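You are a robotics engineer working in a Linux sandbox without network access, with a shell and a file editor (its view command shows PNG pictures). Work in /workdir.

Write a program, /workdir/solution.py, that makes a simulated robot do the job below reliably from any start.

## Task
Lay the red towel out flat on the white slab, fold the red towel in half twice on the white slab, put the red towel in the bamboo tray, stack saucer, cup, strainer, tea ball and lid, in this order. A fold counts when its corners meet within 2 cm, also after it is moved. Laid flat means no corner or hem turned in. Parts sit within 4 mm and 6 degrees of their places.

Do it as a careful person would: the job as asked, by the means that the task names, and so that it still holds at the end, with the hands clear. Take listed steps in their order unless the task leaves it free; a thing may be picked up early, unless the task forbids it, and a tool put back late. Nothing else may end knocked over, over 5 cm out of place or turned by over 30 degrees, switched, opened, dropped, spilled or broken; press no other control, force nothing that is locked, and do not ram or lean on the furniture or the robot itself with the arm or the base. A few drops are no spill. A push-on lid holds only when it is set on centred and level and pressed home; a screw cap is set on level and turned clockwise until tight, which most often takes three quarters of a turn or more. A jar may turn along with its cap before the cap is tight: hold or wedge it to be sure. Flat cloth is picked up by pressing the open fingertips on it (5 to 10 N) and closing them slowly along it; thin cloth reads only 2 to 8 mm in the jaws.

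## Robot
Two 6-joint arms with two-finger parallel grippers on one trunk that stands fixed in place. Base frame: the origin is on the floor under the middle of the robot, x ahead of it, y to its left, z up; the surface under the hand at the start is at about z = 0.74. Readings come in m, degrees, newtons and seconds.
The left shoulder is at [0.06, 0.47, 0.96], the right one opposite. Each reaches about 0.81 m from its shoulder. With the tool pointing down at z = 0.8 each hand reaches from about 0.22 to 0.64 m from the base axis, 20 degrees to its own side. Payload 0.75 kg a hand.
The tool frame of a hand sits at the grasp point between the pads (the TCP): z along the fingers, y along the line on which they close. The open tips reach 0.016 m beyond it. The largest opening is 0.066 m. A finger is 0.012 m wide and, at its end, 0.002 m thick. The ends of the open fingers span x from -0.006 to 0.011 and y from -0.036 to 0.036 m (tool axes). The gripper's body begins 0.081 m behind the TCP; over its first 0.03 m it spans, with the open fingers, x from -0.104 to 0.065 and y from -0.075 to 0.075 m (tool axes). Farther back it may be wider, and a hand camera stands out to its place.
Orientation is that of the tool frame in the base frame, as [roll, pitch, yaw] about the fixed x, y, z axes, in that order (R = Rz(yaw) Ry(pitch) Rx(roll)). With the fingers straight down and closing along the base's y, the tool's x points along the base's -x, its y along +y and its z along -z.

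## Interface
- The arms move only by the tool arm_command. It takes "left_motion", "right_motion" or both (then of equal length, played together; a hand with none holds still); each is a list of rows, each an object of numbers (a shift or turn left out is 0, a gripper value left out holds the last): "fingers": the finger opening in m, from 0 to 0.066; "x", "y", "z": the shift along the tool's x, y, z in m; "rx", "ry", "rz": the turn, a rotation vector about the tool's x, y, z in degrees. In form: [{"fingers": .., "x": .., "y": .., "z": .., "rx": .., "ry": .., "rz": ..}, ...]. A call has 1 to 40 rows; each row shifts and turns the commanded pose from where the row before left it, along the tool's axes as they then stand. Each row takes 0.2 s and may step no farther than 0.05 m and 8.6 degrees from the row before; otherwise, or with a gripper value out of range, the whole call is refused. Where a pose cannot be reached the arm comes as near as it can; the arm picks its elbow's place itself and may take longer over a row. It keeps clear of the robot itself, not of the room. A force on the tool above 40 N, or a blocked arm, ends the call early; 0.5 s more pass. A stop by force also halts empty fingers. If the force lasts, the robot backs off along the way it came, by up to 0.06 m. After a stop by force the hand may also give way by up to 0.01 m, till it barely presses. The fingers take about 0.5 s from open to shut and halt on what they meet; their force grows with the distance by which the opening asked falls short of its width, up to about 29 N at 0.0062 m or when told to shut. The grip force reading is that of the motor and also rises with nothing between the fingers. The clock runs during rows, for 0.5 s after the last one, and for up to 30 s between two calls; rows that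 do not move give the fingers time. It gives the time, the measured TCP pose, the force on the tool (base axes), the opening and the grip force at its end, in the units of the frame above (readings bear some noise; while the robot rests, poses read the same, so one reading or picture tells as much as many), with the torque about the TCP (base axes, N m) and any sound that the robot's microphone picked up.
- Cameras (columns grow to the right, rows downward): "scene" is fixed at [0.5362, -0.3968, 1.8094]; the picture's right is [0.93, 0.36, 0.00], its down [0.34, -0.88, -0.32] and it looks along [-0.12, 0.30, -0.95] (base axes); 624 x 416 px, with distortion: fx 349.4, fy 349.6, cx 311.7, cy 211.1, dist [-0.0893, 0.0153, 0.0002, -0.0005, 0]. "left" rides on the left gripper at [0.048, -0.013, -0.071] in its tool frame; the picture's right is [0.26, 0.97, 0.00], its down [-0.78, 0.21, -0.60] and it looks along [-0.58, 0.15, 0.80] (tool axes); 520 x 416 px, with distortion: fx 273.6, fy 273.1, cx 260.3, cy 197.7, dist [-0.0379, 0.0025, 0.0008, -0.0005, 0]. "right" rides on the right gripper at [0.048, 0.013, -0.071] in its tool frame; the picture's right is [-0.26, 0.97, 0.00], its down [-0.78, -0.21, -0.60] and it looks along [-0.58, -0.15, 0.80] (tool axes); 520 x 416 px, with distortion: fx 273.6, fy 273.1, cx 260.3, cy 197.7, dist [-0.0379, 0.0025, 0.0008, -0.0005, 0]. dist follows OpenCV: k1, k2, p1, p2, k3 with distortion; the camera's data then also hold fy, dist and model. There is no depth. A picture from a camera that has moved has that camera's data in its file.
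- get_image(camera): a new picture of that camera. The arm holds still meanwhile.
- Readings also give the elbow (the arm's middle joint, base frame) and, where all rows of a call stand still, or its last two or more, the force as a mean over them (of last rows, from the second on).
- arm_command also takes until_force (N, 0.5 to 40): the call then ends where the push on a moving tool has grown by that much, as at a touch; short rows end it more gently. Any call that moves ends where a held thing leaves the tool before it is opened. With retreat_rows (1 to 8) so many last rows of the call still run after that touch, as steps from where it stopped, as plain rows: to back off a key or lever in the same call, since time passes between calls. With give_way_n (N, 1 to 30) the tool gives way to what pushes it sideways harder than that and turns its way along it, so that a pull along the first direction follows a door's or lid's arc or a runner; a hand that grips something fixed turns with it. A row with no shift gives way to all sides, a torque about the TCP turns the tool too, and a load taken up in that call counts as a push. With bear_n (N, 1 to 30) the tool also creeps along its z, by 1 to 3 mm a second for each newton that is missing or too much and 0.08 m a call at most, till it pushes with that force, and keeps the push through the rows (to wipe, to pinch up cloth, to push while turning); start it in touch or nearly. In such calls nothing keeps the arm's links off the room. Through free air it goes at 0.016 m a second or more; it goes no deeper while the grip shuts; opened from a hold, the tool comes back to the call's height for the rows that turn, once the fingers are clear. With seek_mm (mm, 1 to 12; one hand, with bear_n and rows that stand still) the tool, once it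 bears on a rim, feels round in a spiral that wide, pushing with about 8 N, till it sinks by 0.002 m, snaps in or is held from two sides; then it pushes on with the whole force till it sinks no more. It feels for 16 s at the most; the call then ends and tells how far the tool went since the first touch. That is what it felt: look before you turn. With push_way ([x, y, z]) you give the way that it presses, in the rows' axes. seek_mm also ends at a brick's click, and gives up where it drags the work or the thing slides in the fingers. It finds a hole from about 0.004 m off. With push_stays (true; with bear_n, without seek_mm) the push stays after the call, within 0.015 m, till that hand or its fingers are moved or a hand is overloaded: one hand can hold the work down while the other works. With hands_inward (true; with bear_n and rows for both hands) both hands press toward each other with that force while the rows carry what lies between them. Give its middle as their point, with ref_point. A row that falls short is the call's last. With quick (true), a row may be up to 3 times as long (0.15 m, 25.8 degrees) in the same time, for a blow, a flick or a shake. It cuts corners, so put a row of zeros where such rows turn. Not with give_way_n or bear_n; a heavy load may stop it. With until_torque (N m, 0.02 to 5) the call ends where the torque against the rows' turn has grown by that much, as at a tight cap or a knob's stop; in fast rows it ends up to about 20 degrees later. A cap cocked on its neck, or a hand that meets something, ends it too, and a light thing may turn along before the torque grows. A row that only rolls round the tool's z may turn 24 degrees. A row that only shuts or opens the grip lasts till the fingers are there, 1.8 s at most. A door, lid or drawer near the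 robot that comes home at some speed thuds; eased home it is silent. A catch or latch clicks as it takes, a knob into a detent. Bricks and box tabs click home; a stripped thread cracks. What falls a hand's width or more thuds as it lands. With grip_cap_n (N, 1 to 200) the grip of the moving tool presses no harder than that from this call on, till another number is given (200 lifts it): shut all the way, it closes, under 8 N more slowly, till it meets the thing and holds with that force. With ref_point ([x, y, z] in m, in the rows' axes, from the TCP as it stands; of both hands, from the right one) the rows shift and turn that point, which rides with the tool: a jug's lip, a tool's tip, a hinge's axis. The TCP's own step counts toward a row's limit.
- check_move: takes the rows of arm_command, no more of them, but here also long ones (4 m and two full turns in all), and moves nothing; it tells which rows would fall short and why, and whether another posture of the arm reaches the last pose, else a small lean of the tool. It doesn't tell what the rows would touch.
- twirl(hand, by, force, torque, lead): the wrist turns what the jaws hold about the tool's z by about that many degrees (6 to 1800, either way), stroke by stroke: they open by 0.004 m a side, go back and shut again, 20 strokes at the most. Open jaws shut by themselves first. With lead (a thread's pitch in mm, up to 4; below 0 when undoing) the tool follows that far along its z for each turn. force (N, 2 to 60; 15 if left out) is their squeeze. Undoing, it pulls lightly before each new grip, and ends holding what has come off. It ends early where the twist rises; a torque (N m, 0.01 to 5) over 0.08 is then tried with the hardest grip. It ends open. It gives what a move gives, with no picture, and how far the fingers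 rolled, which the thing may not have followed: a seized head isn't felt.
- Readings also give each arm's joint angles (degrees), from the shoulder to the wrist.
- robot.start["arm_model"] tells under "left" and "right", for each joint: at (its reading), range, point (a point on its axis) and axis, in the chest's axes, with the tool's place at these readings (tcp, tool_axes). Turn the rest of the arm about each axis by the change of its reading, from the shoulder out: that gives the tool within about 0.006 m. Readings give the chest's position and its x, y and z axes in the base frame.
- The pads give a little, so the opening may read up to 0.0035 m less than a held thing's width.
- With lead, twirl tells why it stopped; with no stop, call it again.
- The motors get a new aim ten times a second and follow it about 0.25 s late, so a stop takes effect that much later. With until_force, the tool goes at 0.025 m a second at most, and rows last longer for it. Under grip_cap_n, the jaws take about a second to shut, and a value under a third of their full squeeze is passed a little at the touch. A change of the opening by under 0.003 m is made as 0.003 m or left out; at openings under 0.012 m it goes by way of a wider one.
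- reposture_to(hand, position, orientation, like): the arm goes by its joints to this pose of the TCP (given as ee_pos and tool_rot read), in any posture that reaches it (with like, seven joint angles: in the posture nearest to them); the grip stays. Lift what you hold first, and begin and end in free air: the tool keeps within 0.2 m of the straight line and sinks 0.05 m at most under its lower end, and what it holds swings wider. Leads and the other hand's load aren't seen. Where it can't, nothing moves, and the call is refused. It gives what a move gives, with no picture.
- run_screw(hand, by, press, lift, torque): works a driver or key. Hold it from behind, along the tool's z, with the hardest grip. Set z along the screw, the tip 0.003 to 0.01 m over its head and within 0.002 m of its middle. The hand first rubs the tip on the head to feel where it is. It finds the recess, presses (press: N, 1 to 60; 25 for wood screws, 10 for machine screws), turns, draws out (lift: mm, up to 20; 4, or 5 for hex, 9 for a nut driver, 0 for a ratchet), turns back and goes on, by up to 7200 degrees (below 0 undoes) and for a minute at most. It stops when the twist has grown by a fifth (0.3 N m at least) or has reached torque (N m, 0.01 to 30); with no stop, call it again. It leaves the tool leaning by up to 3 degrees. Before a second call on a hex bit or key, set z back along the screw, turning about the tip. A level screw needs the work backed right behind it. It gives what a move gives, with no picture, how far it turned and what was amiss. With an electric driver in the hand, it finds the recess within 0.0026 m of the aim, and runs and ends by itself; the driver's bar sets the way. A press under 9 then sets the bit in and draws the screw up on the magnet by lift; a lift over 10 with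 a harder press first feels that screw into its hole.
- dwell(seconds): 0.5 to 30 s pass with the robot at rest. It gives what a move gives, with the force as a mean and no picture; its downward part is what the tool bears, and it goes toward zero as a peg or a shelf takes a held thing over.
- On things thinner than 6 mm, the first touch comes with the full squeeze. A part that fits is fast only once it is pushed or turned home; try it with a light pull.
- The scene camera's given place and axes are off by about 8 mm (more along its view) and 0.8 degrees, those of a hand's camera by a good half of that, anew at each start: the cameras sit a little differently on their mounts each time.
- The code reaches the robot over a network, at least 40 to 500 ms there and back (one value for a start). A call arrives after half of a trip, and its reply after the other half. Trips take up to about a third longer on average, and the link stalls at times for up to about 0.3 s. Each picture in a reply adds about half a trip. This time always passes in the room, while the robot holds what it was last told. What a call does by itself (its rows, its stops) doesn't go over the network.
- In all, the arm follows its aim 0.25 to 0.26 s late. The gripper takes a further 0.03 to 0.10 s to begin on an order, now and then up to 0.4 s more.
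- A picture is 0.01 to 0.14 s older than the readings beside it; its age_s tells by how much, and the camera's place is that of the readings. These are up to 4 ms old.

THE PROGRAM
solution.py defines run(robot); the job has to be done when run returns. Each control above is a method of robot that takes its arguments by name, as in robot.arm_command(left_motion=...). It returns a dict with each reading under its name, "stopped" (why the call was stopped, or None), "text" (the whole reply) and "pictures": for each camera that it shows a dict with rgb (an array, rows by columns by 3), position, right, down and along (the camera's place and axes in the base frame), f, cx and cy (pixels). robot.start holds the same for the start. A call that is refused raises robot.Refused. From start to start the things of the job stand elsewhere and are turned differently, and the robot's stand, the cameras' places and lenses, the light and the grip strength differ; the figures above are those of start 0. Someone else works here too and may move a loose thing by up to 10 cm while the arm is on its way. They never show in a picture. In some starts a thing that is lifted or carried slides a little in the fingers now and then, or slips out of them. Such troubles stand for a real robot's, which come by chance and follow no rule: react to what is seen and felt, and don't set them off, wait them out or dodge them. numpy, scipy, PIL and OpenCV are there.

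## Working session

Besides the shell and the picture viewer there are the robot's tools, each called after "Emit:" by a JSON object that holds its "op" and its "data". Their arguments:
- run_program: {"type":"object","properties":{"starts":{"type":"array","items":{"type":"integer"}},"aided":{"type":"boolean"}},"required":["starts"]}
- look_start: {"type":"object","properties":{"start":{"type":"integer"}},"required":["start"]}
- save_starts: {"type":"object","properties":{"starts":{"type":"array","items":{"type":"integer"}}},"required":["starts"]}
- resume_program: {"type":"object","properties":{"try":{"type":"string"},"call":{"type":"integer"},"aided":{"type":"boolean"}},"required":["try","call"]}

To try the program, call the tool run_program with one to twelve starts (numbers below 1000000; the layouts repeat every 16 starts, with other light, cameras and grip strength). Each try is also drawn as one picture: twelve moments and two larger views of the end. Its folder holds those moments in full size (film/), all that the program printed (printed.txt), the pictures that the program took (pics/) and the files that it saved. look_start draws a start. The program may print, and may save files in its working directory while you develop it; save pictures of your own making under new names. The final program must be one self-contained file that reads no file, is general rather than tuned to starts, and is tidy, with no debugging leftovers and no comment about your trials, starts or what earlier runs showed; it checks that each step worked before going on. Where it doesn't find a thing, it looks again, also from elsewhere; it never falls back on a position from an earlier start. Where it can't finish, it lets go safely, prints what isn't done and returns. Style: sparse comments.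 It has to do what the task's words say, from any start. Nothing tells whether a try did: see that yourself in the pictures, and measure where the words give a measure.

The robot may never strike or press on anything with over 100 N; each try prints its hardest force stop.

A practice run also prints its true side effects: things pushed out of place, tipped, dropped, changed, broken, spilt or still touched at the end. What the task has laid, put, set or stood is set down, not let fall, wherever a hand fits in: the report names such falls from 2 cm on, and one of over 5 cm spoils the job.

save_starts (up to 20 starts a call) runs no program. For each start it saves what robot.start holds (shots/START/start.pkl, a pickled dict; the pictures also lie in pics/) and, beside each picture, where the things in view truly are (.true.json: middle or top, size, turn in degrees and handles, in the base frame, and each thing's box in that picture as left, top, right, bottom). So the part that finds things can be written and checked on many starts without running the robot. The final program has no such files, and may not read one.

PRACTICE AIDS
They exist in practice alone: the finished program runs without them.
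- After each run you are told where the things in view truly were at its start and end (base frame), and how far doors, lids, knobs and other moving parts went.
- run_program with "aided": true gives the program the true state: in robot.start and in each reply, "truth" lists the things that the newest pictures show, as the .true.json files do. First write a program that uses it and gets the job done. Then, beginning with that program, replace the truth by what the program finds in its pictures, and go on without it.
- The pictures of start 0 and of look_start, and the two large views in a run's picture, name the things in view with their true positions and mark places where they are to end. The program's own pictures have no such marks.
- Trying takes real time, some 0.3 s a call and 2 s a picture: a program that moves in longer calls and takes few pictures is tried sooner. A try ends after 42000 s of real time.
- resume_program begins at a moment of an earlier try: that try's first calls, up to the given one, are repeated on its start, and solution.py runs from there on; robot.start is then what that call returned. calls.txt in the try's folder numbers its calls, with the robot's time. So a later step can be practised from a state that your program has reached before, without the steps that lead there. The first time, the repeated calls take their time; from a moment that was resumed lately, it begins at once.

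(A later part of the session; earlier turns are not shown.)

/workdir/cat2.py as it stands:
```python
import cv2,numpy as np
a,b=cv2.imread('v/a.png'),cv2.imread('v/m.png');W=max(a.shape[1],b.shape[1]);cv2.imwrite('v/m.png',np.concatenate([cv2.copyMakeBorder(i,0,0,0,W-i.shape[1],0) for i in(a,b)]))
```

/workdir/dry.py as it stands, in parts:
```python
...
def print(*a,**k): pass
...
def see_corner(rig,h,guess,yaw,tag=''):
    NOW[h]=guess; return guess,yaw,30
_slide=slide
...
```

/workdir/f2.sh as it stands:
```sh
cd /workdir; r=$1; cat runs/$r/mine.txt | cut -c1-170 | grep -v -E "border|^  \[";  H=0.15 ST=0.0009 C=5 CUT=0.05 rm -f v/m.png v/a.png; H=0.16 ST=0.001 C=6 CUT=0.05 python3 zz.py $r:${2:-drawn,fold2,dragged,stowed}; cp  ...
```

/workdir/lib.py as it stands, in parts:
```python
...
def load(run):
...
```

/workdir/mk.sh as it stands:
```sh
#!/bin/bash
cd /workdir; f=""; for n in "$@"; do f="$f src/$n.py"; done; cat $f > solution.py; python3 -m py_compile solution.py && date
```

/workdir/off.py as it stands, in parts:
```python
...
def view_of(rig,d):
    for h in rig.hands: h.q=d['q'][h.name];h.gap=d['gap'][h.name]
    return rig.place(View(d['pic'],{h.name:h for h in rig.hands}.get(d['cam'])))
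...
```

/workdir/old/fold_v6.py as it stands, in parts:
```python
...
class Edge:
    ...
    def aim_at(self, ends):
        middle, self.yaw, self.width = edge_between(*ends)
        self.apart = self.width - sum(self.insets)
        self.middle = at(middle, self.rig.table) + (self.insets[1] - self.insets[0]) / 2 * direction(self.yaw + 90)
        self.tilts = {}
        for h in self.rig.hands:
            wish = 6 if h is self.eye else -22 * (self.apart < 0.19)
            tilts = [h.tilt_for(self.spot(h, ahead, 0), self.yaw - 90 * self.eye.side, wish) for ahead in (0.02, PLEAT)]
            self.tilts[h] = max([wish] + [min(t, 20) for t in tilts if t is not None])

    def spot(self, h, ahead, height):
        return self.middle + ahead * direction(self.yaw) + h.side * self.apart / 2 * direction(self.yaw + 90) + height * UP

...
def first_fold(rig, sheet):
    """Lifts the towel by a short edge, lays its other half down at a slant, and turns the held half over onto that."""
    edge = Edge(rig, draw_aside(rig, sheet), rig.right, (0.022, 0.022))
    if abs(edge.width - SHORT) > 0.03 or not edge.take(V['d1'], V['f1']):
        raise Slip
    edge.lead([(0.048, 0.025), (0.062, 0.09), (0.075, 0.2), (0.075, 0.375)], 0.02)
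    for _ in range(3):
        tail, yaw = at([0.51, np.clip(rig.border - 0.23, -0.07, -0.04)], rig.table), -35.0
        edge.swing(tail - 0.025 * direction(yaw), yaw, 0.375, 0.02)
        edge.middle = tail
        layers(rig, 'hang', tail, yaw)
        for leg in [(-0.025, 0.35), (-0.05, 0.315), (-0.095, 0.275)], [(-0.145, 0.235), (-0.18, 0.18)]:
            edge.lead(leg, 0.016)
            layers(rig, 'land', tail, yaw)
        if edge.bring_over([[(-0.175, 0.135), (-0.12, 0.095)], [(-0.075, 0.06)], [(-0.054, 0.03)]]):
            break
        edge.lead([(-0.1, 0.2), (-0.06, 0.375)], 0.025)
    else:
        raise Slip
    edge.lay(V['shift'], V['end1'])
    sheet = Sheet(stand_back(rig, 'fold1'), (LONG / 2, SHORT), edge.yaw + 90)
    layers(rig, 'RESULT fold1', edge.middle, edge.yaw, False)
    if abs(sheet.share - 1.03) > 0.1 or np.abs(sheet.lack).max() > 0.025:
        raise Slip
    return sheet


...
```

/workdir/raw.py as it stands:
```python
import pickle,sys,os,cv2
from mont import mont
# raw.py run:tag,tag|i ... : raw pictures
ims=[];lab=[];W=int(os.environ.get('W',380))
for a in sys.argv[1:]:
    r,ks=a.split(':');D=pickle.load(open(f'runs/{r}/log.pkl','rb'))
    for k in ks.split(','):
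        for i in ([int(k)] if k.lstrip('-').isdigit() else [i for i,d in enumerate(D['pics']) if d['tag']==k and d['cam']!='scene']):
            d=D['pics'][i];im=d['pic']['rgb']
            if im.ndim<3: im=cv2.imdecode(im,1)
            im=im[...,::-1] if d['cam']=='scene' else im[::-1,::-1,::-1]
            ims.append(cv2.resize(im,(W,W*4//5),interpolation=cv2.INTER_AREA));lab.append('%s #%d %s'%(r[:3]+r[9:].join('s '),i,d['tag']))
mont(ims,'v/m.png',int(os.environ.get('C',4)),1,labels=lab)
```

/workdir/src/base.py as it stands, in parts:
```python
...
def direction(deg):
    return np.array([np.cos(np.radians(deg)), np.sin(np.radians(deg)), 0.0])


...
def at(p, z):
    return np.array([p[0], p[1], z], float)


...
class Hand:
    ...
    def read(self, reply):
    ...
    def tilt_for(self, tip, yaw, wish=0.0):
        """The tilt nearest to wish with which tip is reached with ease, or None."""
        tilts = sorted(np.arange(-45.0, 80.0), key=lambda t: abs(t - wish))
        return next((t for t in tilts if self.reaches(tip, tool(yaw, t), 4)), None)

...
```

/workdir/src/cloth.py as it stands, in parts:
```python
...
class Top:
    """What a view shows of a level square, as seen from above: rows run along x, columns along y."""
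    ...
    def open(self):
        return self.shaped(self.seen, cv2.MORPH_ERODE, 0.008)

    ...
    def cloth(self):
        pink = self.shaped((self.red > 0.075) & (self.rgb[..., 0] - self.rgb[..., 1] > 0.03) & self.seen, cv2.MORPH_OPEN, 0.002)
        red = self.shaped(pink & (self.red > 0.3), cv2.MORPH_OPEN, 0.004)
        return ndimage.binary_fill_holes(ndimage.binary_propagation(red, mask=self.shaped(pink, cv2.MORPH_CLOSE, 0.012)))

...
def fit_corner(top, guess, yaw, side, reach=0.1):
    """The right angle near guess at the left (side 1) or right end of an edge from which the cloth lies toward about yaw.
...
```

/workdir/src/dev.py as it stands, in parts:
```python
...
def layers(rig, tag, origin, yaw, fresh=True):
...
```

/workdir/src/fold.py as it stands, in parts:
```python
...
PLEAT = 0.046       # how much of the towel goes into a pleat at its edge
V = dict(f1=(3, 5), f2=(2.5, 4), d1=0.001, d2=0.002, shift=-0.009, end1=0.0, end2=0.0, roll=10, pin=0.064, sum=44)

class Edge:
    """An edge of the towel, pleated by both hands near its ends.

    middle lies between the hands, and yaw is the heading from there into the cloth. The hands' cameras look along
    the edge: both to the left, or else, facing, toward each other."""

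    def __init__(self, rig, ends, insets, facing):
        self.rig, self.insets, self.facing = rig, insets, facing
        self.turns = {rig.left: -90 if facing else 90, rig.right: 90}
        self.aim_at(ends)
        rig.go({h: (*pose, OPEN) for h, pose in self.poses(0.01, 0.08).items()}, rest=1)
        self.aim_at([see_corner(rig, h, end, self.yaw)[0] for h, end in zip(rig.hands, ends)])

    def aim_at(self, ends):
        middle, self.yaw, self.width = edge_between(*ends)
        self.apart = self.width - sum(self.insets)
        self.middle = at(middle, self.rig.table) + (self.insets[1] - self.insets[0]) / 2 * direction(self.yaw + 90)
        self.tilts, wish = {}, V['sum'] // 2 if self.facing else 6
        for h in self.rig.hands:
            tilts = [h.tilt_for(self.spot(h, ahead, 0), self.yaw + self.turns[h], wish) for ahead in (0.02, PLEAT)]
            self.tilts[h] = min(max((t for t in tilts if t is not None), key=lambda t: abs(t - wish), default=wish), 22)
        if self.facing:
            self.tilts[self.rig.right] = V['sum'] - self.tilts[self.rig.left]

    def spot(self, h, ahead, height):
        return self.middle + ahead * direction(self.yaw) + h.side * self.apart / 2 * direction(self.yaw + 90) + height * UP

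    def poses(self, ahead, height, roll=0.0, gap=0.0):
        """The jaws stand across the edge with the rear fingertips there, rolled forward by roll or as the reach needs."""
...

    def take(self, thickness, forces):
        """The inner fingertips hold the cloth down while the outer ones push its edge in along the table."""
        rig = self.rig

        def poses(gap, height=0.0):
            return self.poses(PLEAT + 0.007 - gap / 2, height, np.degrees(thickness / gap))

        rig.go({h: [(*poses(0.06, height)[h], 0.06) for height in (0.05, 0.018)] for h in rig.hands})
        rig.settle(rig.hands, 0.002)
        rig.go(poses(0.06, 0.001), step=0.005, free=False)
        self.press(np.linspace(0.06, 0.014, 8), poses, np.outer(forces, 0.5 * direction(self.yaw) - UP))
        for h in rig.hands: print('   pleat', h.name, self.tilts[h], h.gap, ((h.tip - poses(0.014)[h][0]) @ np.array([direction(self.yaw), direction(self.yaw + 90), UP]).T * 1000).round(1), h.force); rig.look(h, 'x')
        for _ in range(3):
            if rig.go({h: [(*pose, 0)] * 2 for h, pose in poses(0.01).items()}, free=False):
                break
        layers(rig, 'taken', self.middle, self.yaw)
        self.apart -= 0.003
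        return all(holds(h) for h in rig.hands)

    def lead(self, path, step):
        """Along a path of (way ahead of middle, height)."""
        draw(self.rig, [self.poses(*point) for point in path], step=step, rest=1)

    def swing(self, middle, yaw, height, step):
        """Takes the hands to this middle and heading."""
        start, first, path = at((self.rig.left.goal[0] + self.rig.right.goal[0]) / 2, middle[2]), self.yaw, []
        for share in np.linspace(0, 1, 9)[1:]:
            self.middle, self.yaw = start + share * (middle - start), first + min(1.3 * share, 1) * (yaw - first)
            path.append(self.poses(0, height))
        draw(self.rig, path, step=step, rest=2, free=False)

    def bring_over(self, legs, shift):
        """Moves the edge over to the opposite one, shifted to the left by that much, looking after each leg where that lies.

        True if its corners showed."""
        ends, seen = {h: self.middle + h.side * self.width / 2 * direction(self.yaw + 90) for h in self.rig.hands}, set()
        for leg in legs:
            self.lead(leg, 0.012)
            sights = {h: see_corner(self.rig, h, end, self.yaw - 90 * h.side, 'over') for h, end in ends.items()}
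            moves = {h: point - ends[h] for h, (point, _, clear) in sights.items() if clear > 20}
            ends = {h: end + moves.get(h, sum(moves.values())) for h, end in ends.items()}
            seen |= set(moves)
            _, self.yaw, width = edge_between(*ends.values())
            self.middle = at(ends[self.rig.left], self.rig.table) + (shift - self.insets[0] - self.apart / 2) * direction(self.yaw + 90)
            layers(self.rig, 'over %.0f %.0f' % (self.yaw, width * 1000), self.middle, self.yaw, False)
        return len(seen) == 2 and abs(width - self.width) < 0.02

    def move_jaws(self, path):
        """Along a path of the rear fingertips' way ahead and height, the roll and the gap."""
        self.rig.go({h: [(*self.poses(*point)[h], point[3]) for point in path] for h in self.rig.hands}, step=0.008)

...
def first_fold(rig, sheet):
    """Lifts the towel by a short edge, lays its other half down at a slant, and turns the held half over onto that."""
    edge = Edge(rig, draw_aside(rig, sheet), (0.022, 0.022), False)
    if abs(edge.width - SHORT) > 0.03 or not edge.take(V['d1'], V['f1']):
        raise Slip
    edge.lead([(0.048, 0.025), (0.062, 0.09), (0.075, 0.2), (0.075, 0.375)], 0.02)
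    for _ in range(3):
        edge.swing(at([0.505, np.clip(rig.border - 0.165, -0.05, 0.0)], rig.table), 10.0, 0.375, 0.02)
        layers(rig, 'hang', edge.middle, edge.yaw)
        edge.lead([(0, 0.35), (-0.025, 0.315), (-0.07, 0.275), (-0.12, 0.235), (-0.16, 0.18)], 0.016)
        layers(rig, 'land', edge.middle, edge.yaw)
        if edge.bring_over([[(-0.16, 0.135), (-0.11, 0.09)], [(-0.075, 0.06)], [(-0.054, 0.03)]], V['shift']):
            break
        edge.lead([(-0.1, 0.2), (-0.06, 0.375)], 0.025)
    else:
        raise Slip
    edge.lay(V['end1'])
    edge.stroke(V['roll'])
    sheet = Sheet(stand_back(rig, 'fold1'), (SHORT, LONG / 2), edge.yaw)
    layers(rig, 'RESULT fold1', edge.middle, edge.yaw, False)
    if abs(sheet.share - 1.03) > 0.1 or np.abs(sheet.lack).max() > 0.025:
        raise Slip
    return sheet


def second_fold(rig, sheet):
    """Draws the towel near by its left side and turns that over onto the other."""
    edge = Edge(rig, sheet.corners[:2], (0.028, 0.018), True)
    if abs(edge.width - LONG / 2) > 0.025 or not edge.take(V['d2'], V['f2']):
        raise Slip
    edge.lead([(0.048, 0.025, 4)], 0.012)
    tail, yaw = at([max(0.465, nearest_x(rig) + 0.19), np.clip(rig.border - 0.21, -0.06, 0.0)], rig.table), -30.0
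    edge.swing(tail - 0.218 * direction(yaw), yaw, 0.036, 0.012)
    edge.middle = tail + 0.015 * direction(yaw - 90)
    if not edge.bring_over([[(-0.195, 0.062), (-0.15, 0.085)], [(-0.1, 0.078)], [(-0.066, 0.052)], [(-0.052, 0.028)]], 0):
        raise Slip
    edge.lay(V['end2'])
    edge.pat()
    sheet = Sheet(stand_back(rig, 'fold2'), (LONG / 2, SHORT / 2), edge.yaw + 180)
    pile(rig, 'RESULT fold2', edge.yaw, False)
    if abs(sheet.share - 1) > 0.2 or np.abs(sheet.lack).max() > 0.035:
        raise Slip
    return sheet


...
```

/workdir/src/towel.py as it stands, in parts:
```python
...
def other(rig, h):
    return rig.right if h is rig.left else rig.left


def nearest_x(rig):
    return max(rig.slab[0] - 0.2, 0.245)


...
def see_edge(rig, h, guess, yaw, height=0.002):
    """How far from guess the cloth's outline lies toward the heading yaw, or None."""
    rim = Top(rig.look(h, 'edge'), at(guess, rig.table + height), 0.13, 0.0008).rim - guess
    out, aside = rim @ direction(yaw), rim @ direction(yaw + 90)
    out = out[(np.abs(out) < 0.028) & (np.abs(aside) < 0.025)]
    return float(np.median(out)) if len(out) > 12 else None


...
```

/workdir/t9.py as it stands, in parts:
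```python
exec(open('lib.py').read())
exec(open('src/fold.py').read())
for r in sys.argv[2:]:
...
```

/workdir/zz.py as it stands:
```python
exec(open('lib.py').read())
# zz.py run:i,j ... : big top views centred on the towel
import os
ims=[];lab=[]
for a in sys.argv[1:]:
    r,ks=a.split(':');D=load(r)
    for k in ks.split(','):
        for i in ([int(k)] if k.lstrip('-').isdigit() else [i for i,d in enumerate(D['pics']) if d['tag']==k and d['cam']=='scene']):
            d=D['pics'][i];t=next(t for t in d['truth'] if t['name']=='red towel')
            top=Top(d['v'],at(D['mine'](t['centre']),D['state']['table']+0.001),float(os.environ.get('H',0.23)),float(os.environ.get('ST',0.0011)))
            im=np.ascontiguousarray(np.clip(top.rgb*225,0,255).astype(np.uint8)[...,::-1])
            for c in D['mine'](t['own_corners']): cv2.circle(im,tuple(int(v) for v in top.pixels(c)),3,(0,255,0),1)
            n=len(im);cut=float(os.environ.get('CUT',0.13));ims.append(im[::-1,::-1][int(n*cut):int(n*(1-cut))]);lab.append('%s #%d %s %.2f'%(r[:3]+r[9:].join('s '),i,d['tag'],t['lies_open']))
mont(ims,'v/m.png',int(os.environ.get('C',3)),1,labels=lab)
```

```bash
cd /workdir && python3 - <<'E'
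s=open('src/fold.py').read()
s=s.replace('''    middle lies between the hands, and yaw is the heading from there into the cloth. The hands' cameras look along
    the edge: both to the left, or else, facing, toward each other."""''','''    middle lies between the hands, and yaw is the heading from there into the cloth. Both cameras look to the left along it."""''')
s=s.replace("ends, insets, facing):\n        self.rig, self.insets, self.facing = rig, insets, facing\n        self.turns = {rig.left: -90 if facing else 90, rig.right: 90}\n","ends, insets):\n        self.rig, self.insets = rig, insets\n")
a=s.index("        self.tilts, wish = {}");b=s.index("    def spot")
s=s[:a]+'''        self.tilts = {}
        for h, wish in zip(self.rig.hands, (-20 * (self.apart < 0.19), 8)):
            tilts = [h.tilt_for(self.spot(h, ahead, 0), self.yaw + 90, wish) for ahead in (0.02, PLEAT)]
            self.tilts[h] = max([wish] + [min(t, 20) for t in tilts if t is not None])
        if self.apart < 0.19:
            self.tilts[self.rig.right] = self.tilts[self.rig.left] + 28

'''+s[b:]
s=s.replace("self.turns[h]","90").replace("(0.022, 0.022), False)","(0.022, 0.022))").replace("(0.028, 0.018), True)","(0.028, 0.018))")
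a=s.index("        True if its corners showed.");b=s.index("    def move_jaws")
s=s[:a]+'''        True if it showed."""
        rig, seen = self.rig, False
        corner = self.middle + (self.apart / 2 + self.insets[1]) * direction(self.yaw - 90)
        for leg in legs:
            self.lead(leg, 0.012)
            point, _, clear = see_corner(rig, rig.right, corner, self.yaw + 90, 'over')
            if clear > 15:
                corner, out = point, see_edge(rig, rig.left, point + (self.width - 0.035) * direction(self.yaw + 90), self.yaw)
                self.yaw -= np.degrees((out or 0) / (self.width - 0.035))
                self.middle = at(corner, rig.table) + (self.insets[1] + self.apart / 2 + shift) * direction(self.yaw + 90)
                seen |= out is not None
            layers(rig, 'over %.0f %s' % (self.yaw, seen), self.middle, self.yaw, False)
        return seen

'''+s[b:]
open('src/fold.py','w').write(s)
E
./mk.sh base cam calib cloth dev towel flat tray fold e46; sed -i 's/    NOW\[h\]=guess; return guess,yaw,30/    NOW[h]=guess\n    if tag: NOW[rig.left]=guess+NOW["w"]*direction(yaw)\n    elif h is rig.right: NOW["w"]=dist(guess,NOW[rig.left])\n    return guess,yaw,30/' dry.py; python3 dry.py | grep -v -E "lay_out|park"
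```

```text
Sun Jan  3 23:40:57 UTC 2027
== 0.448 -0.02 0.24
  take:1225/press:1211                       apart 30 joint -0.0 stand 40 low 38 tilt 19
  first_fold:1311                            apart 42 joint 1.3 stand 36 low 72 tilt 43
  first_fold:1313/swing:1244                 apart 56 joint 3.0 stand 285 low 384 tilt 47
  first_fold:1315                            apart 58 joint 3.7 stand 163 low 239 tilt 45
  second_fold:1338/swing:1244                apart 44 joint 12.0 stand -2 low 81 tilt 18
  second_fold:1340/bring_over:1253           apart 44 joint 17.0 stand 5 low 81 tilt 18
== 0.448 0.03 0.145
  take:1225/press:1211                       apart 30 joint -0.0 stand 40 low 38 tilt 19
  first_fold:1311                            apart 42 joint 1.3 stand 36 low 72 tilt 43
  first_fold:1313/swing:1244                 apart 56 joint 3.0 stand 285 low 384 tilt 47
  first_fold:1315                            apart 58 joint 3.7 stand 163 low 239 tilt 45
  second_fold:1338/swing:1244                apart 44 joint 12.5 stand -2 low 83 tilt 18
  second_fold:1340/bring_over:1253           apart 44 joint 11.3 stand 5 low 81 tilt 18
== 0.448 0.08 0.2
  take:1225/press:1211                       apart 30 joint -0.0 stand 40 low 38 tilt 19
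  first_fold:1311                            apart 42 joint 1.3 stand 36 low 72 tilt 43
  first_fold:1313/swing:1244                 apart 56 joint 3.0 stand 285 low 384 tilt 47
  first_fold:1315                            apart 58 joint 3.7 stand 163 low 239 tilt 45
  second_fold:1338/swing:1244                apart 44 joint 12.0 stand -2 low 81 tilt 18
  second_fold:1340/bring_over:1253           apart 44 joint 17.0 stand 5 low 81 tilt 18
== 0.498 -0.07 0.23
  first_fold:1311                            apart 40 joint 3.9 stand 26 low 62 tilt 43
  first_fold:1313/swing:1244                 apart 71 joint 1.6 stand 277 low 375 tilt 52
  first_fold:1315                            apart 74 joint 3.1 stand 163 low 231 tilt 51
== 0.498 0.03 0.24
  take:1225/press:1211                       apart 30 joint 0.2 stand 41 low 38 tilt 19
  first_fold:1311                            apart 37 joint 3.4 stand 41 low 70 tilt 43
  first_fold:1313/swing:1244                 apart 50 joint 3.1 stand 278 low 379 tilt 50
  first_fold:1315                            apart 52 joint 2.9 stand 163 low 237 tilt 47
```

```bash
cd /workdir && sed -i 's/at(\[max(0.465, nearest_x(rig) + 0.19), np.clip(rig.border - 0.21, -0.06, 0.0)\]/at([0.482, np.clip(rig.border - 0.21, -0.06, 0.015)]/' src/fold.py; echo "dict()" > variant.txt; ./mk.sh base cam calib cloth dev towel flat tray fold e46
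```

```text
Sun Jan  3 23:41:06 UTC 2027
```

Emit:
{"op": "resume_program", "data": {"try": "100_start0", "call": 98, "aided": true}}

```text
start 0: the program ran to its end; ended at 345 s after 119 calls; force stops 0; side effects: towel tray was pushed out of place; picture: runs/106_start0/film.png
truly, at the start (base frame, m): red towel middle [0.526, 0.111, 0.76], its own corners [[0.582, 0.207, 0.742], [0.473, 0.121, 0.741], [0.503, -0.007, 0.741], [0.597, 0.148, 0.744]], 25% lying open; white slab top [0.448, -0.02, 0.74], turned -90.0 degrees; towel tray top [0.464, -0.36, 0.746], turned -104.0 degrees; green saucer middle [0.318, 0.258, 0.757], turned -25.0 degrees; green tea cup middle [0.421, 0.372, 0.783], turned -90.0 degrees; tea strainer middle [0.634, 0.316, 0.761], turned 72.0 degrees; pressed tea ball middle [0.535, 0.277, 0.762], turned -91.0 degrees; green cup lid middle [0.309, 0.372, 0.766], turned 86.0 degrees; tea board middle [0.423, 0.325, 0.747], turned -90.0 degrees
truly, at the end (base frame, m): red towel middle [0.441, -0.448, 0.752], its own corners [[0.341, -0.368, 0.751], [0.369, -0.436, 0.754], [0.356, -0.381, 0.747], [0.361, -0.361, 0.747]], 26% lying open; white slab top [0.448, -0.02, 0.74], turned -90.0 degrees; towel tray top [0.425, -0.448, 0.746], turned -90.0 degrees; green saucer middle [0.318, 0.258, 0.757], turned -25.0 degrees; green tea cup middle [0.421, 0.372, 0.783], turned -90.0 degrees; tea strainer middle [0.634, 0.316, 0.761], turned 72.0 degrees; pressed tea ball middle [0.535, 0.277, 0.762], turned -91.0 degrees; green cup lid middle [0.309, 0.372, 0.766], turned 86.0 degrees; bamboo tray middle [0.425, -0.448, 0.751], turned -90.0 degrees; tea board middle [0.423, 0.325, 0.747], turned -90.0 degrees
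RESULT fold1 t=257 pairs 47 21 cross 268 270 all 290 [[31, 120, 11], [-7, 146, 1], [-6, -124, 4], [-12, -144, 1]]
RESULT fold2 t=302 pairs 50 25 cross 70 74 all 97 [[-19, 19, 17], [-49, -20, 8], [22, 2, 1], [46, 0, 1]]
RESULT stowed t=344 pairs 74 21 cross 22 57 all 76 [[18, 16, 11], [-49, -14, 14], [5, 1, 7], [26, -4, 7]]
```

```bash
cd /workdir && W=280 bash f2.sh 106_start0 fold1,fold2,dragged,stowed x,hover
```

```text
VARIANT dict()
   sheet 0.999 yaw -2 [ 99. 104.  99. 110.] [8. 8. 7. 1.] [3. 6. 8. 5.]
   sheet 1.019 yaw -3 [102. 102. 103. 112.] [ 3. -2.  7.  4.] [ 4.  5. 10.  4.]
    corner left [550. 125.] yaw -90 legs 39
    corner right [283. 123.] yaw -88 legs 39
   pleat left 11.0 0.0127 [ 5.9 -5.2  1.5] [10.3 -8.5  3. ]
   pleat right 11.0 0.0139 [3.1 4.4 2.1] [-3.3 -7.9 10.9]
taken t=208 pairs 338 345 cross 261 265 all 437 [[49, 126, 1], [387, 114, 1], [386, -151, 2], [43, -135, 16]] hands [51, 109, 2] [48, -107, 3] 0.0096 0.0024
hang t=219 pairs 339 353 cross 262 260 all 436 [[1, 121, 378], [8, 133, 39], [42, -124, 30], [-17, -139, 378]] hands [1, 108, 383] [-1, -112, 372] 0.01 0.0024
land t=224 pairs 236 265 cross 255 266 all 371 [[-158, 118, 179], [-4, 135, 1], [18, -129, 4], [-165, -137, 195]] hands [-155, 105, 182] [-159, -107, 180] 0.0097 0.0022
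    over right [ 549. -124.] yaw 106 legs 48
over 16 True t=227 pairs 141 170 cross 264 266 all 316 [[-106, 144, 90], [3, 143, 1], [-4, -122, 4], [-141, -118, 104]]
    over right [ 547. -126.] yaw 106 legs 54
over 15 True t=230 pairs 101 106 cross 262 266 all 302 [[-80, 124, 58], [0, 144, 1], [-2, -121, 4], [-78, -138, 76]]
    over right [ 548. -125.] yaw 109 legs 38
over 15 True t=232 pairs 66 75 cross 263 266 all 293 [[-57, 124, 27], [0, 144, 1], [-3, -121, 4], [-62, -138, 47]]
down t=234 pairs 54 59 cross 262 266 all 290 [[-49, 121, 8], [0, 144, 1], [-2, -121, 4], [-53, -140, 28]] hands [-46, 108, 11] [-47, -111, 12] 0.0097 0.0022
opened t=236 pairs 60 63 cross 268 266 all 293 [[-58, 126, 4], [-1, 145, 1], [-1, -122, 4], [-60, -142, 16]] hands [-40, 112, 36] [-39, -112, 34] 0.0445 0.0453
stroked t=247 pairs 33 27 cross 265 268 all 284 [[-30, 127, 8], [-4, 145, 1], [-3, -122, 3], [-16, -137, 22]] hands [-52, 74, 6] [-51, -73, 5] 0.031 0.0313
stroked t=249 pairs 46 21 cross 265 267 all 287 [[29, 120, 11], [-8, 146, 1], [-5, -122, 4], [-12, -142, 2]] hands [-38, 72, 9] [-36, -73, 8] 0.066 0.066
   sheet 1.086 yaw 10 [ 94.  96. 114. 111.] [-12. -11.  16.   2.] [16.  6.  5.  7.]
RESULT fold1 t=257 pairs 47 21 cross 268 270 all 290 [[31, 120, 11], [-7, 146, 1], [-6, -124, 4], [-12, -144, 1]]
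    corner left [516. 118.] yaw -86 legs 37
    corner right [308.  95.] yaw -76 legs 40
   pleat left 4.0 0.0143 [ 4.5 -2.3  1.5] [ 9.8 -7.8  2.4]
   pleat right 32.0 0.0124 [-2.9  1.6  4.5] [ 0.4 -3.6 13.3]
taken t=271 pairs 67 22 cross 215 251 all 271 [[49, 103, 1], [-4, 61, 1], [243, 107, 4], [264, 102, 1]] hands [50, 80, 2] [45, -80, 5] 0.0027 0.0042
    over right [449. -71.] yaw 66 legs 22
over -23 True t=281 pairs 55 23 cross 168 139 all 168 [[-140, 90, 86], [-143, 50, 48], [-15, 84, 4], [7, 78, 5]]
    over right [450. -76.] yaw 59 legs 31
over -21 True t=283 pairs 57 25 cross 137 116 all 137 [[-97, 109, 77], [-116, 70, 41], [-8, 91, 4], [15, 81, 3]]
    over right [451. -73.] yaw 63 legs 36
over -24 True t=285 pairs 53 24 cross 97 80 all 99 [[-75, 95, 52], [-89, 58, 17], [-15, 88, 3], [7, 79, 3]]
    over right [448. -74.] yaw 60 legs 39
over -26 True t=287 pairs 54 26 cross 71 75 all 95 [[-59, 104, 27], [-89, 62, 10], [-19, 89, 2], [5, 80, 5]]
down t=289 pairs 55 26 cross 56 70 all 92 [[-45, 102, 12], [-81, 61, 13], [-18, 88, 1], [7, 83, 1]] hands [-44, 79, 12] [-46, -80, 12] 0.0025 0.004
opened t=292 pairs 50 25 cross 68 74 all 97 [[-56, 104, 17], [-87, 65, 8], [-17, 89, 1], [8, 86, 1]] hands [-43, 81, 35] [-39, -81, 36] 0.0454 0.045
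patted t=297 pairs 50 25 cross 70 74 all 97 [[-58, 106, 17], [-88, 67, 8], [-17, 89, 1], [7, 87, 1]] hands [-19, 78, 55] [-19, -80, 59] 0.0244 0.024
   sheet 1.033 yaw 150 [110. 110. 100. 121.] [14.  6.  2.  2.] [ 5.  5. 20.  7.]
RESULT fold2 t=302 pairs 50 25 cross 70 74 all 97 [[-19, 19, 17], [-49, -20, 8], [22, 2, 1], [46, 0, 1]]
      at [496. 110.] top 0.772 gap 0.0658
   tray [ 0.4309 -0.4478  0.7581] 0.0 0.95
   tray [ 0.4328 -0.4503  0.7581] -1.5 0.87
spine shut t=315 pairs 50 25 cross 73 81 all 105 [[-21, 16, 16], [-52, -23, 11], [24, 3, 1], [49, 4, 1]]
      at [500. 107.] top 0.779 gap 0.0034
dragged t=325 pairs 47 24 cross 76 82 all 104 [[-25, 14, 17], [-48, -27, 18], [25, 6, 1], [49, 7, 1]]
      at [ 355. -229.] top 0.795 gap 0.0034
   sheet 1.060 yaw -96 [117. 114. 113. 127.] [11. -6.  9. 10.] [12. 10.  5.  9.]
RESULT stowed t=344 pairs 74 21 cross 22 57 all 76 [[18, 16, 11], [-49, -14, 14], [5, 1, 7], [26, -4, 7]]
      at [ 362. -387.] top 0.788 gap 0.066
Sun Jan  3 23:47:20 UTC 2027
```

View /workdir/v/m.png

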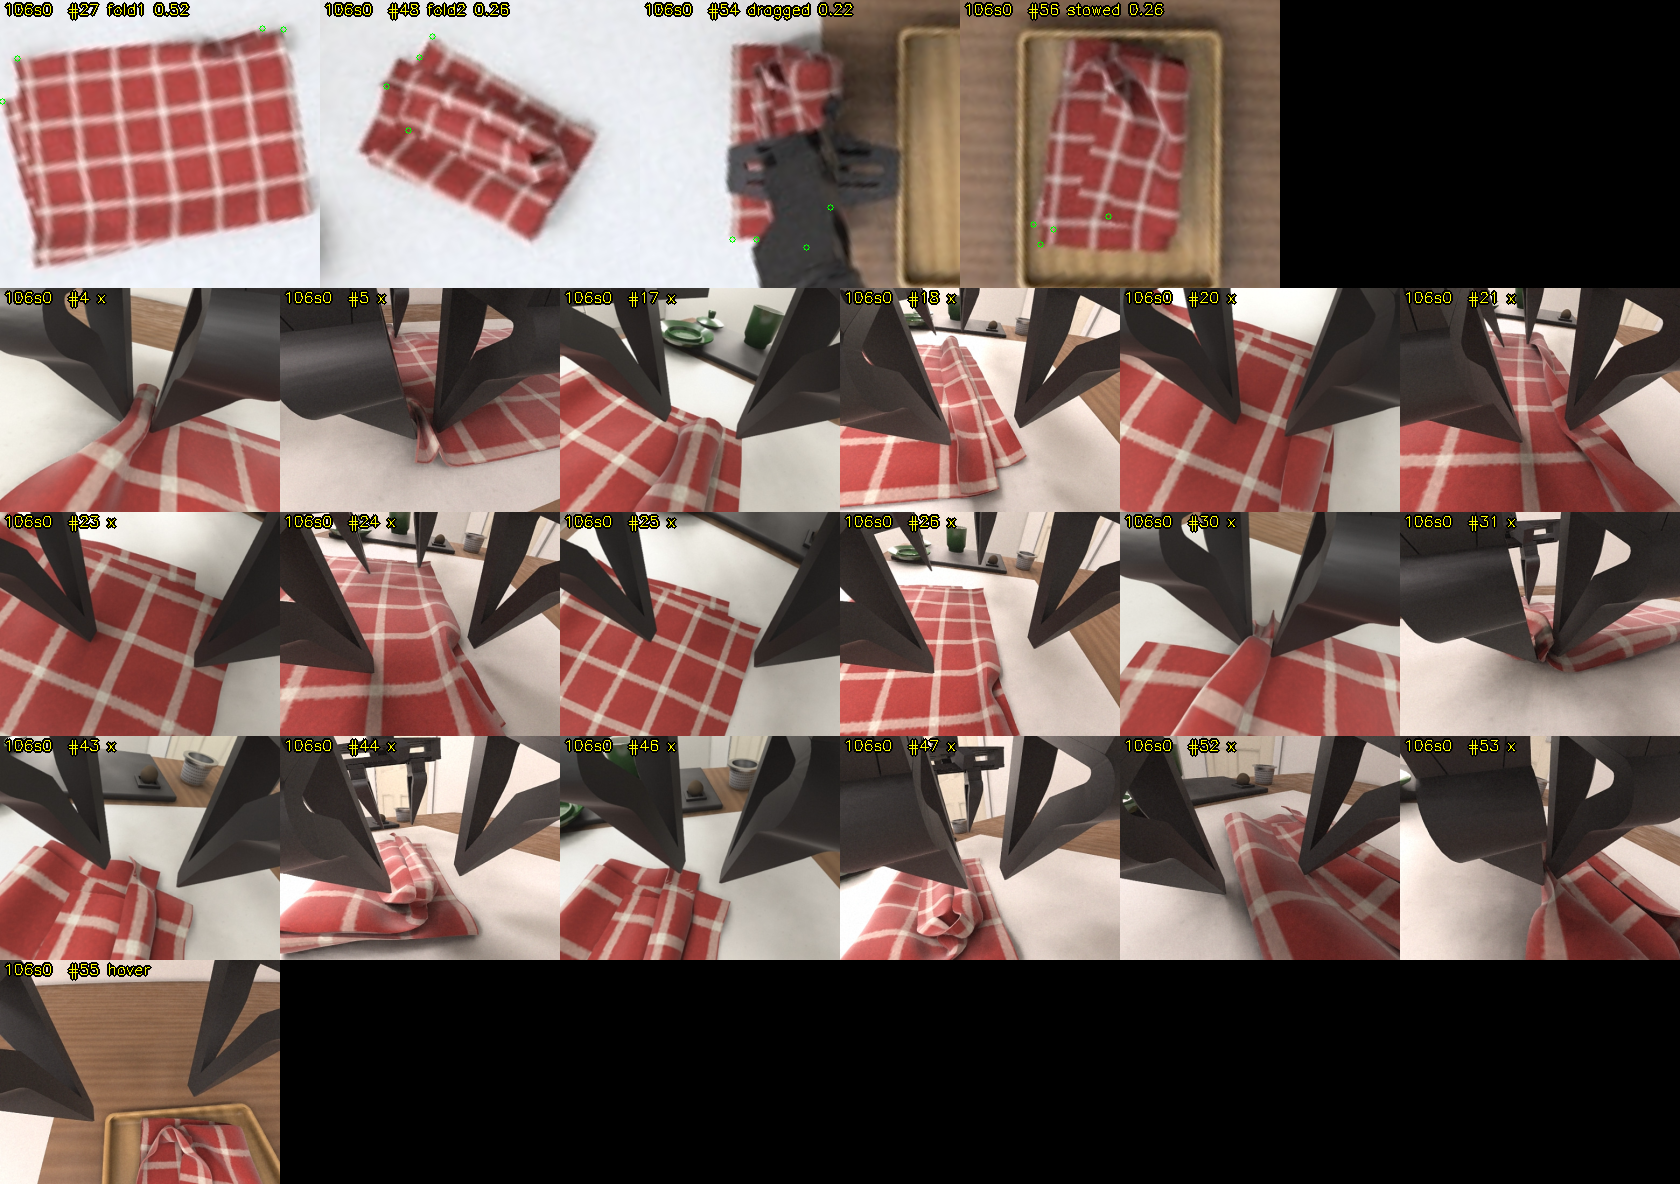

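```bash
cd /workdir && python3 - <<'E'
s=open('src/fold.py').read()
s=s.replace("def take(self, thickness, forces):","def take(self, depth, thickness, forces):").replace("self.poses(PLEAT + 0.007 - gap / 2, height","self.poses(depth - gap / 2, height")
s=s.replace("edge.take(V['d1']","edge.take(V['in1'], V['d1']").replace("edge.take(V['d2']","edge.take(V['in2'], V['d2']").replace("shift=-0.009","shift=-0.005, in1=0.044, in2=0.051")
s=s.replace("        self.apart -= 0.003\n","""        left, right = ((h.tip - self.middle) @ direction(self.yaw + 90 * h.side) - self.apart / 2 for h in rig.hands)
        self.insets, self.apart = (self.insets[0] - left, self.insets[1] - right), self.apart + left + right
        self.middle = self.middle + (left - right) / 2 * direction(self.yaw + 90)
""")
s=s.replace("edge.swing(at([0.505,","edge.swing(at([max(0.49, nearest_x(rig) + 0.205),").replace("(-20 * (self.apart < 0.19), 8)","(-16 * (self.apart < 0.19), 6)")
open('src/fold.py','w').write(s)
E
echo "dict()" > variant.txt; ./mk.sh base cam calib cloth dev towel flat tray fold e46
```

```text
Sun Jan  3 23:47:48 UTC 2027
```

Emit:
{"op": "resume_program", "data": {"try": "106_start0", "call": 98, "aided": true}}

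```text
start 0: the program ran to its end; ended at 272 s after 57 calls; force stops 0; side effects: towel tray was pushed out of place; tea towel is still touched; picture: runs/107_start0/film.png
truly, at the start (base frame, m): red towel middle [0.526, 0.111, 0.76], its own corners [[0.582, 0.207, 0.742], [0.473, 0.121, 0.741], [0.503, -0.007, 0.741], [0.597, 0.148, 0.744]], 25% lying open; white slab top [0.448, -0.02, 0.74], turned -90.0 degrees; towel tray top [0.464, -0.36, 0.746], turned -104.0 degrees; green saucer middle [0.318, 0.258, 0.757], turned -25.0 degrees; green tea cup middle [0.421, 0.372, 0.783], turned -90.0 degrees; tea strainer middle [0.634, 0.316, 0.761], turned 72.0 degrees; pressed tea ball middle [0.535, 0.277, 0.762], turned -91.0 degrees; green cup lid middle [0.309, 0.372, 0.766], turned 86.0 degrees; tea board middle [0.423, 0.325, 0.747], turned -90.0 degrees
truly, at the end (base frame, m): red towel middle [0.424, -0.031, 0.954], its own corners [[0.396, 0.113, 1.11], [0.376, 0.075, 0.755], [0.478, -0.165, 0.778], [0.432, -0.141, 1.137]], 11% lying open; white slab top [0.448, -0.02, 0.74], turned -90.0 degrees; towel tray top [0.425, -0.448, 0.746], turned -90.0 degrees; green saucer middle [0.318, 0.258, 0.757], turned -25.0 degrees; green tea cup middle [0.421, 0.372, 0.783], turned -90.0 degrees; tea strainer middle [0.634, 0.316, 0.761], turned 72.0 degrees; pressed tea ball middle [0.535, 0.277, 0.762], turned -91.0 degrees; tea board middle [0.423, 0.325, 0.747], turned -90.0 degrees
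RESULT slip ['line 1460, in first_fold']
```

```bash
cd /workdir && W=280 bash f2.sh 107_start0 fold1,fold2,dragged,stowed x | grep -v -E "over right|^over|tray|  at "
```

```text
VARIANT dict()
   sheet 0.999 yaw -2 [ 99. 104.  99. 110.] [8. 8. 7. 1.] [3. 6. 8. 5.]
   sheet 1.019 yaw -3 [ 95. 105. 109. 110.] [ 2. -2.  7.  5.] [ 4.  8. 10.  5.]
    corner left [551. 123.] yaw -92 legs 38
    corner right [283. 125.] yaw -90 legs 38
   pleat left 11.0 0.015 [ 8.7 -6.9  1.3] [10.  -7.7  2.5]
   pleat right 14.0 0.0135 [3.2 1.9 3.1] [-4.  -9.6 13. ]
taken t=207 pairs 347 348 cross 263 268 all 448 [[37, 133, 5], [384, 116, 1], [383, -152, 2], [37, -129, 27]] hands [43, 109, 2] [38, -108, 3] 0.0024 0.0022
hang t=219 pairs 363 359 cross 259 260 all 450 [[-2, 129, 369], [-5, 80, 9], [18, -177, 40], [-17, -128, 394]] hands [-1, 106, 370] [2, -109, 375] 0.0021 0.0022
land t=224 pairs 250 263 cross 256 268 all 385 [[-166, 126, 178], [6, 89, 1], [-7, -179, 4], [-162, -127, 210]] hands [-158, 105, 178] [-159, -107, 183] 0.0021 0.0022
hang t=238 pairs 358 360 cross 256 258 all 441 [[-6, 127, 373], [1, 95, 16], [36, -160, 42], [-20, -128, 396]] hands [1, 106, 378] [0, -109, 376] 0.0019 0.0022
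land t=242 pairs 245 269 cross 260 266 all 385 [[-165, 128, 180], [0, 99, 1], [7, -167, 4], [-160, -130, 211]] hands [-158, 106, 180] [-157, -111, 183] 0.0018 0.0022
hang t=256 pairs 358 361 cross 257 257 all 441 [[-5, 128, 371], [7, 98, 14], [41, -156, 37], [-19, -128, 392]] hands [2, 106, 376] [1, -110, 372] 0.0019 0.0022
land t=261 pairs 250 268 cross 259 265 all 383 [[-165, 129, 180], [7, 102, 1], [9, -163, 4], [-161, -128, 209]] hands [-158, 108, 180] [-158, -110, 181] 0.0018 0.0022
RESULT slip ['line 1460, in first_fold']
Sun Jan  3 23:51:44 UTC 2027Traceback (most recent call last):
  File "/workdir/zz.py", line 14, in <module>
    mont(ims,'v/m.png',int(os.environ.get('C',3)),1,labels=lab)
    ~~~~^^^^^^^^^^^^^^^^^^^^^^^^^^^^^^^^^^^^^^^^^^^^^^^^^^^^^^^
  File "/workdir/mont.py", line 12, in mont
    H=max(i.shape[0] for i in ims);W=max(i.shape[1] for i in ims)
ValueError: max() iterable argument is empty
cp: cannot stat 'v/m.png': No such file or directory
[ WARN:0@0.006] global loadsave.cpp:275 findDecoder imread_('v/a.png'): can't open/read file: check file path/integrity
Traceback (most recent call last):
  File "/workdir/cat2.py", line 2, in <module>
    a,b=cv2.imread('v/a.png'),cv2.imread('v/m.png');W=max(a.shape[1],b.shape[1]);cv2.imwrite('v/m.png',np.concatenate([cv2.copyMakeBorder(i,0,0,0,W-i.shape[1],0) for i in(a,b)]))
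                                                          ^^^^^^^
AttributeError: 'NoneType' object has no attribute 'shape'
```

View /workdir/v/m.png

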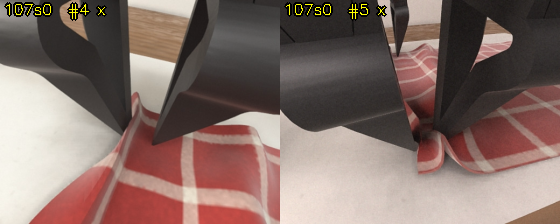

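```bash
cd /workdir && grep -E "over" runs/107_start0/mine.txt | head -6; W=400 C=4 python3 raw.py 107_start0:x,over,edge; python3 - <<'E'
import cv2
a=cv2.imread('/workdir/v/m.png');cv2.imwrite('/workdir/v/m.png',a[:640])
E
```

```text
    over right [ 513. -152.] yaw 102 legs 10
over 10 False t=227 pairs 159 165 cross 258 268 all 340 [[-118, 131, 91], [6, 89, 1], [-8, -179, 4], [-116, -125, 118]]
    over right [ 512. -150.] yaw 98 legs 10
over 10 False t=228 pairs 114 120 cross 259 268 all 322 [[-82, 130, 61], [6, 89, 1], [-8, -179, 4], [-75, -127, 89]]
    over right [ 513. -153.] yaw 102 legs 10
over 10 False t=230 pairs 84 88 cross 258 268 all 314 [[-62, 129, 30], [6, 89, 1], [-8, -179, 4], [-57, -127, 56]]
```

View /workdir/v/m.png

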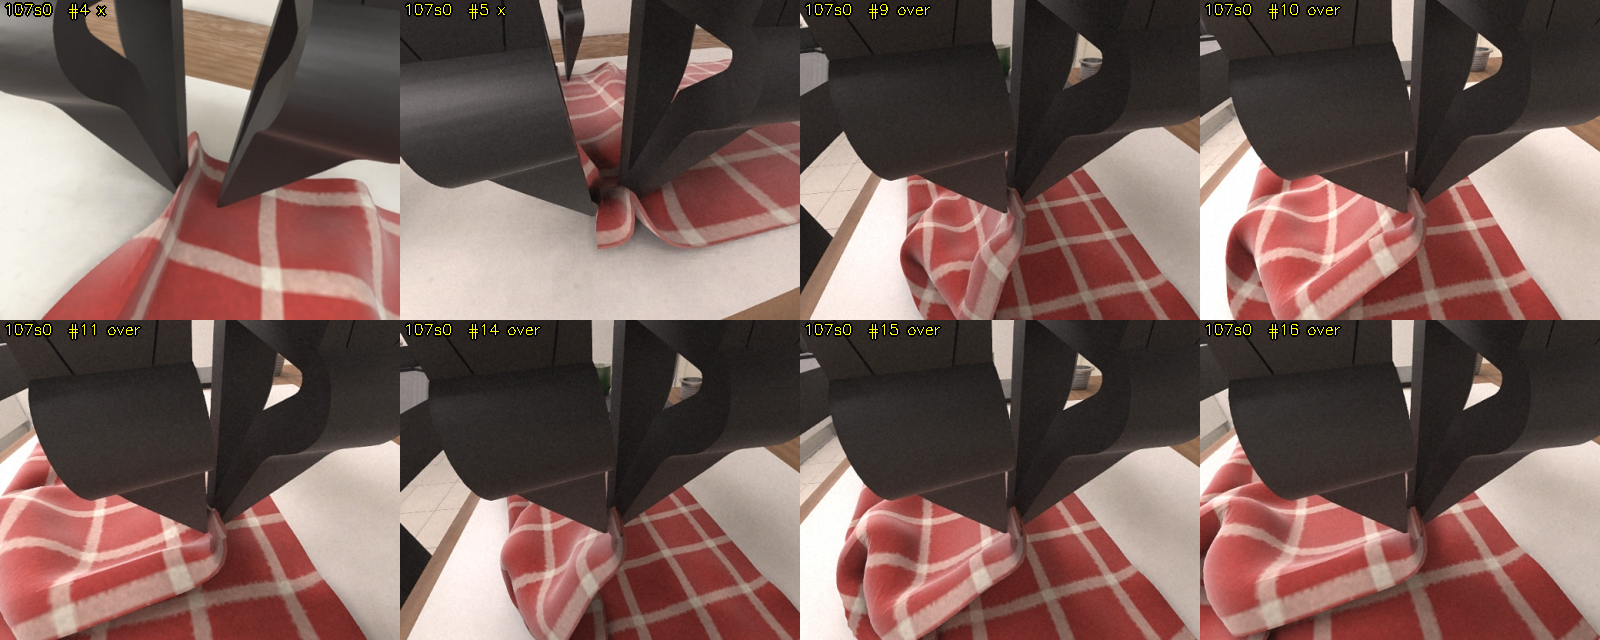

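```bash
cd /workdir; cp src/fold.py old/fold_v7.py; cat lib.py; cat > t1.py <<'E'
exec(open('lib.py').read())
for r in ('098_start0','089_start0'):
    D=pickle.load(open(f'runs/{r}/log.pkl','rb'))
    for d in D['pics']:
        if d['tag'] in('land','tail'):
            v=view_of(D,d); T=np.array([0.3,0.03,d['table']])+0.135*direction(-60)
            c=np.array([t for t in d['truth'] if t['name']=='red towel'][0]['own_corners'])
            out=[]
            for side in(1,-1):
                g=T+side*0.135*direction(120)
                p,a,l=fit_corner(Top(v,g,0.16,0.001),g,30,side); out.append(((p[:2]*1000).round(),a,round(l)))
            print(r,d['tag'],d['clock'],out,(c[[1,2],:2]*1000).tolist())
E
python3 t1.py
```

```text
import pickle,json,time,sys
exec(''.join(open(f'src/{n}.py').read() for n in 'base cam calib cloth towel flat tray parts'.split()))
np.set_printoptions(precision=4, suppress=True, linewidth=200)
from mont import mont
def load(run):
    D=pickle.load(open(f'runs/{run}/log.pkl','rb')); S=D['state']
    for d in D['pics']:
        if d['pic']['rgb'].ndim<3: d['pic']['rgb']=cv2.imdecode(d['pic']['rgb'],1)
        if 'p' in d:
            v=View(d['pic']); v.p,v.R=d['p'],d['R']; v.white=S['white'][d['cam']]; v.clear=np.ones(v.rgb.shape[:2],np.uint8); v.hand=d['cam']!='scene'
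            if d['cam']!='scene': v.clear[S['hands'][d['cam']][3]]=0
            d['v']=v
    s0=np.array(next(t for t in D['start0']['truth'] if t['name']=='white slab')['top'])
    D['mine']=lambda p:(np.array(p)-s0)@about_z(S['slab_yaw']).T+S['slab']
    D['T']={t['name']:t for d in D['pics'][::-1] for t in d['truth'] or []}
    return DTraceback (most recent call last):
  File "/workdir/t1.py", line 6, in <module>
    v=view_of(D,d); T=np.array([0.3,0.03,d['table']])+0.135*direction(-60)
      ^^^^^^^
NameError: name 'view_of' is not defined
```

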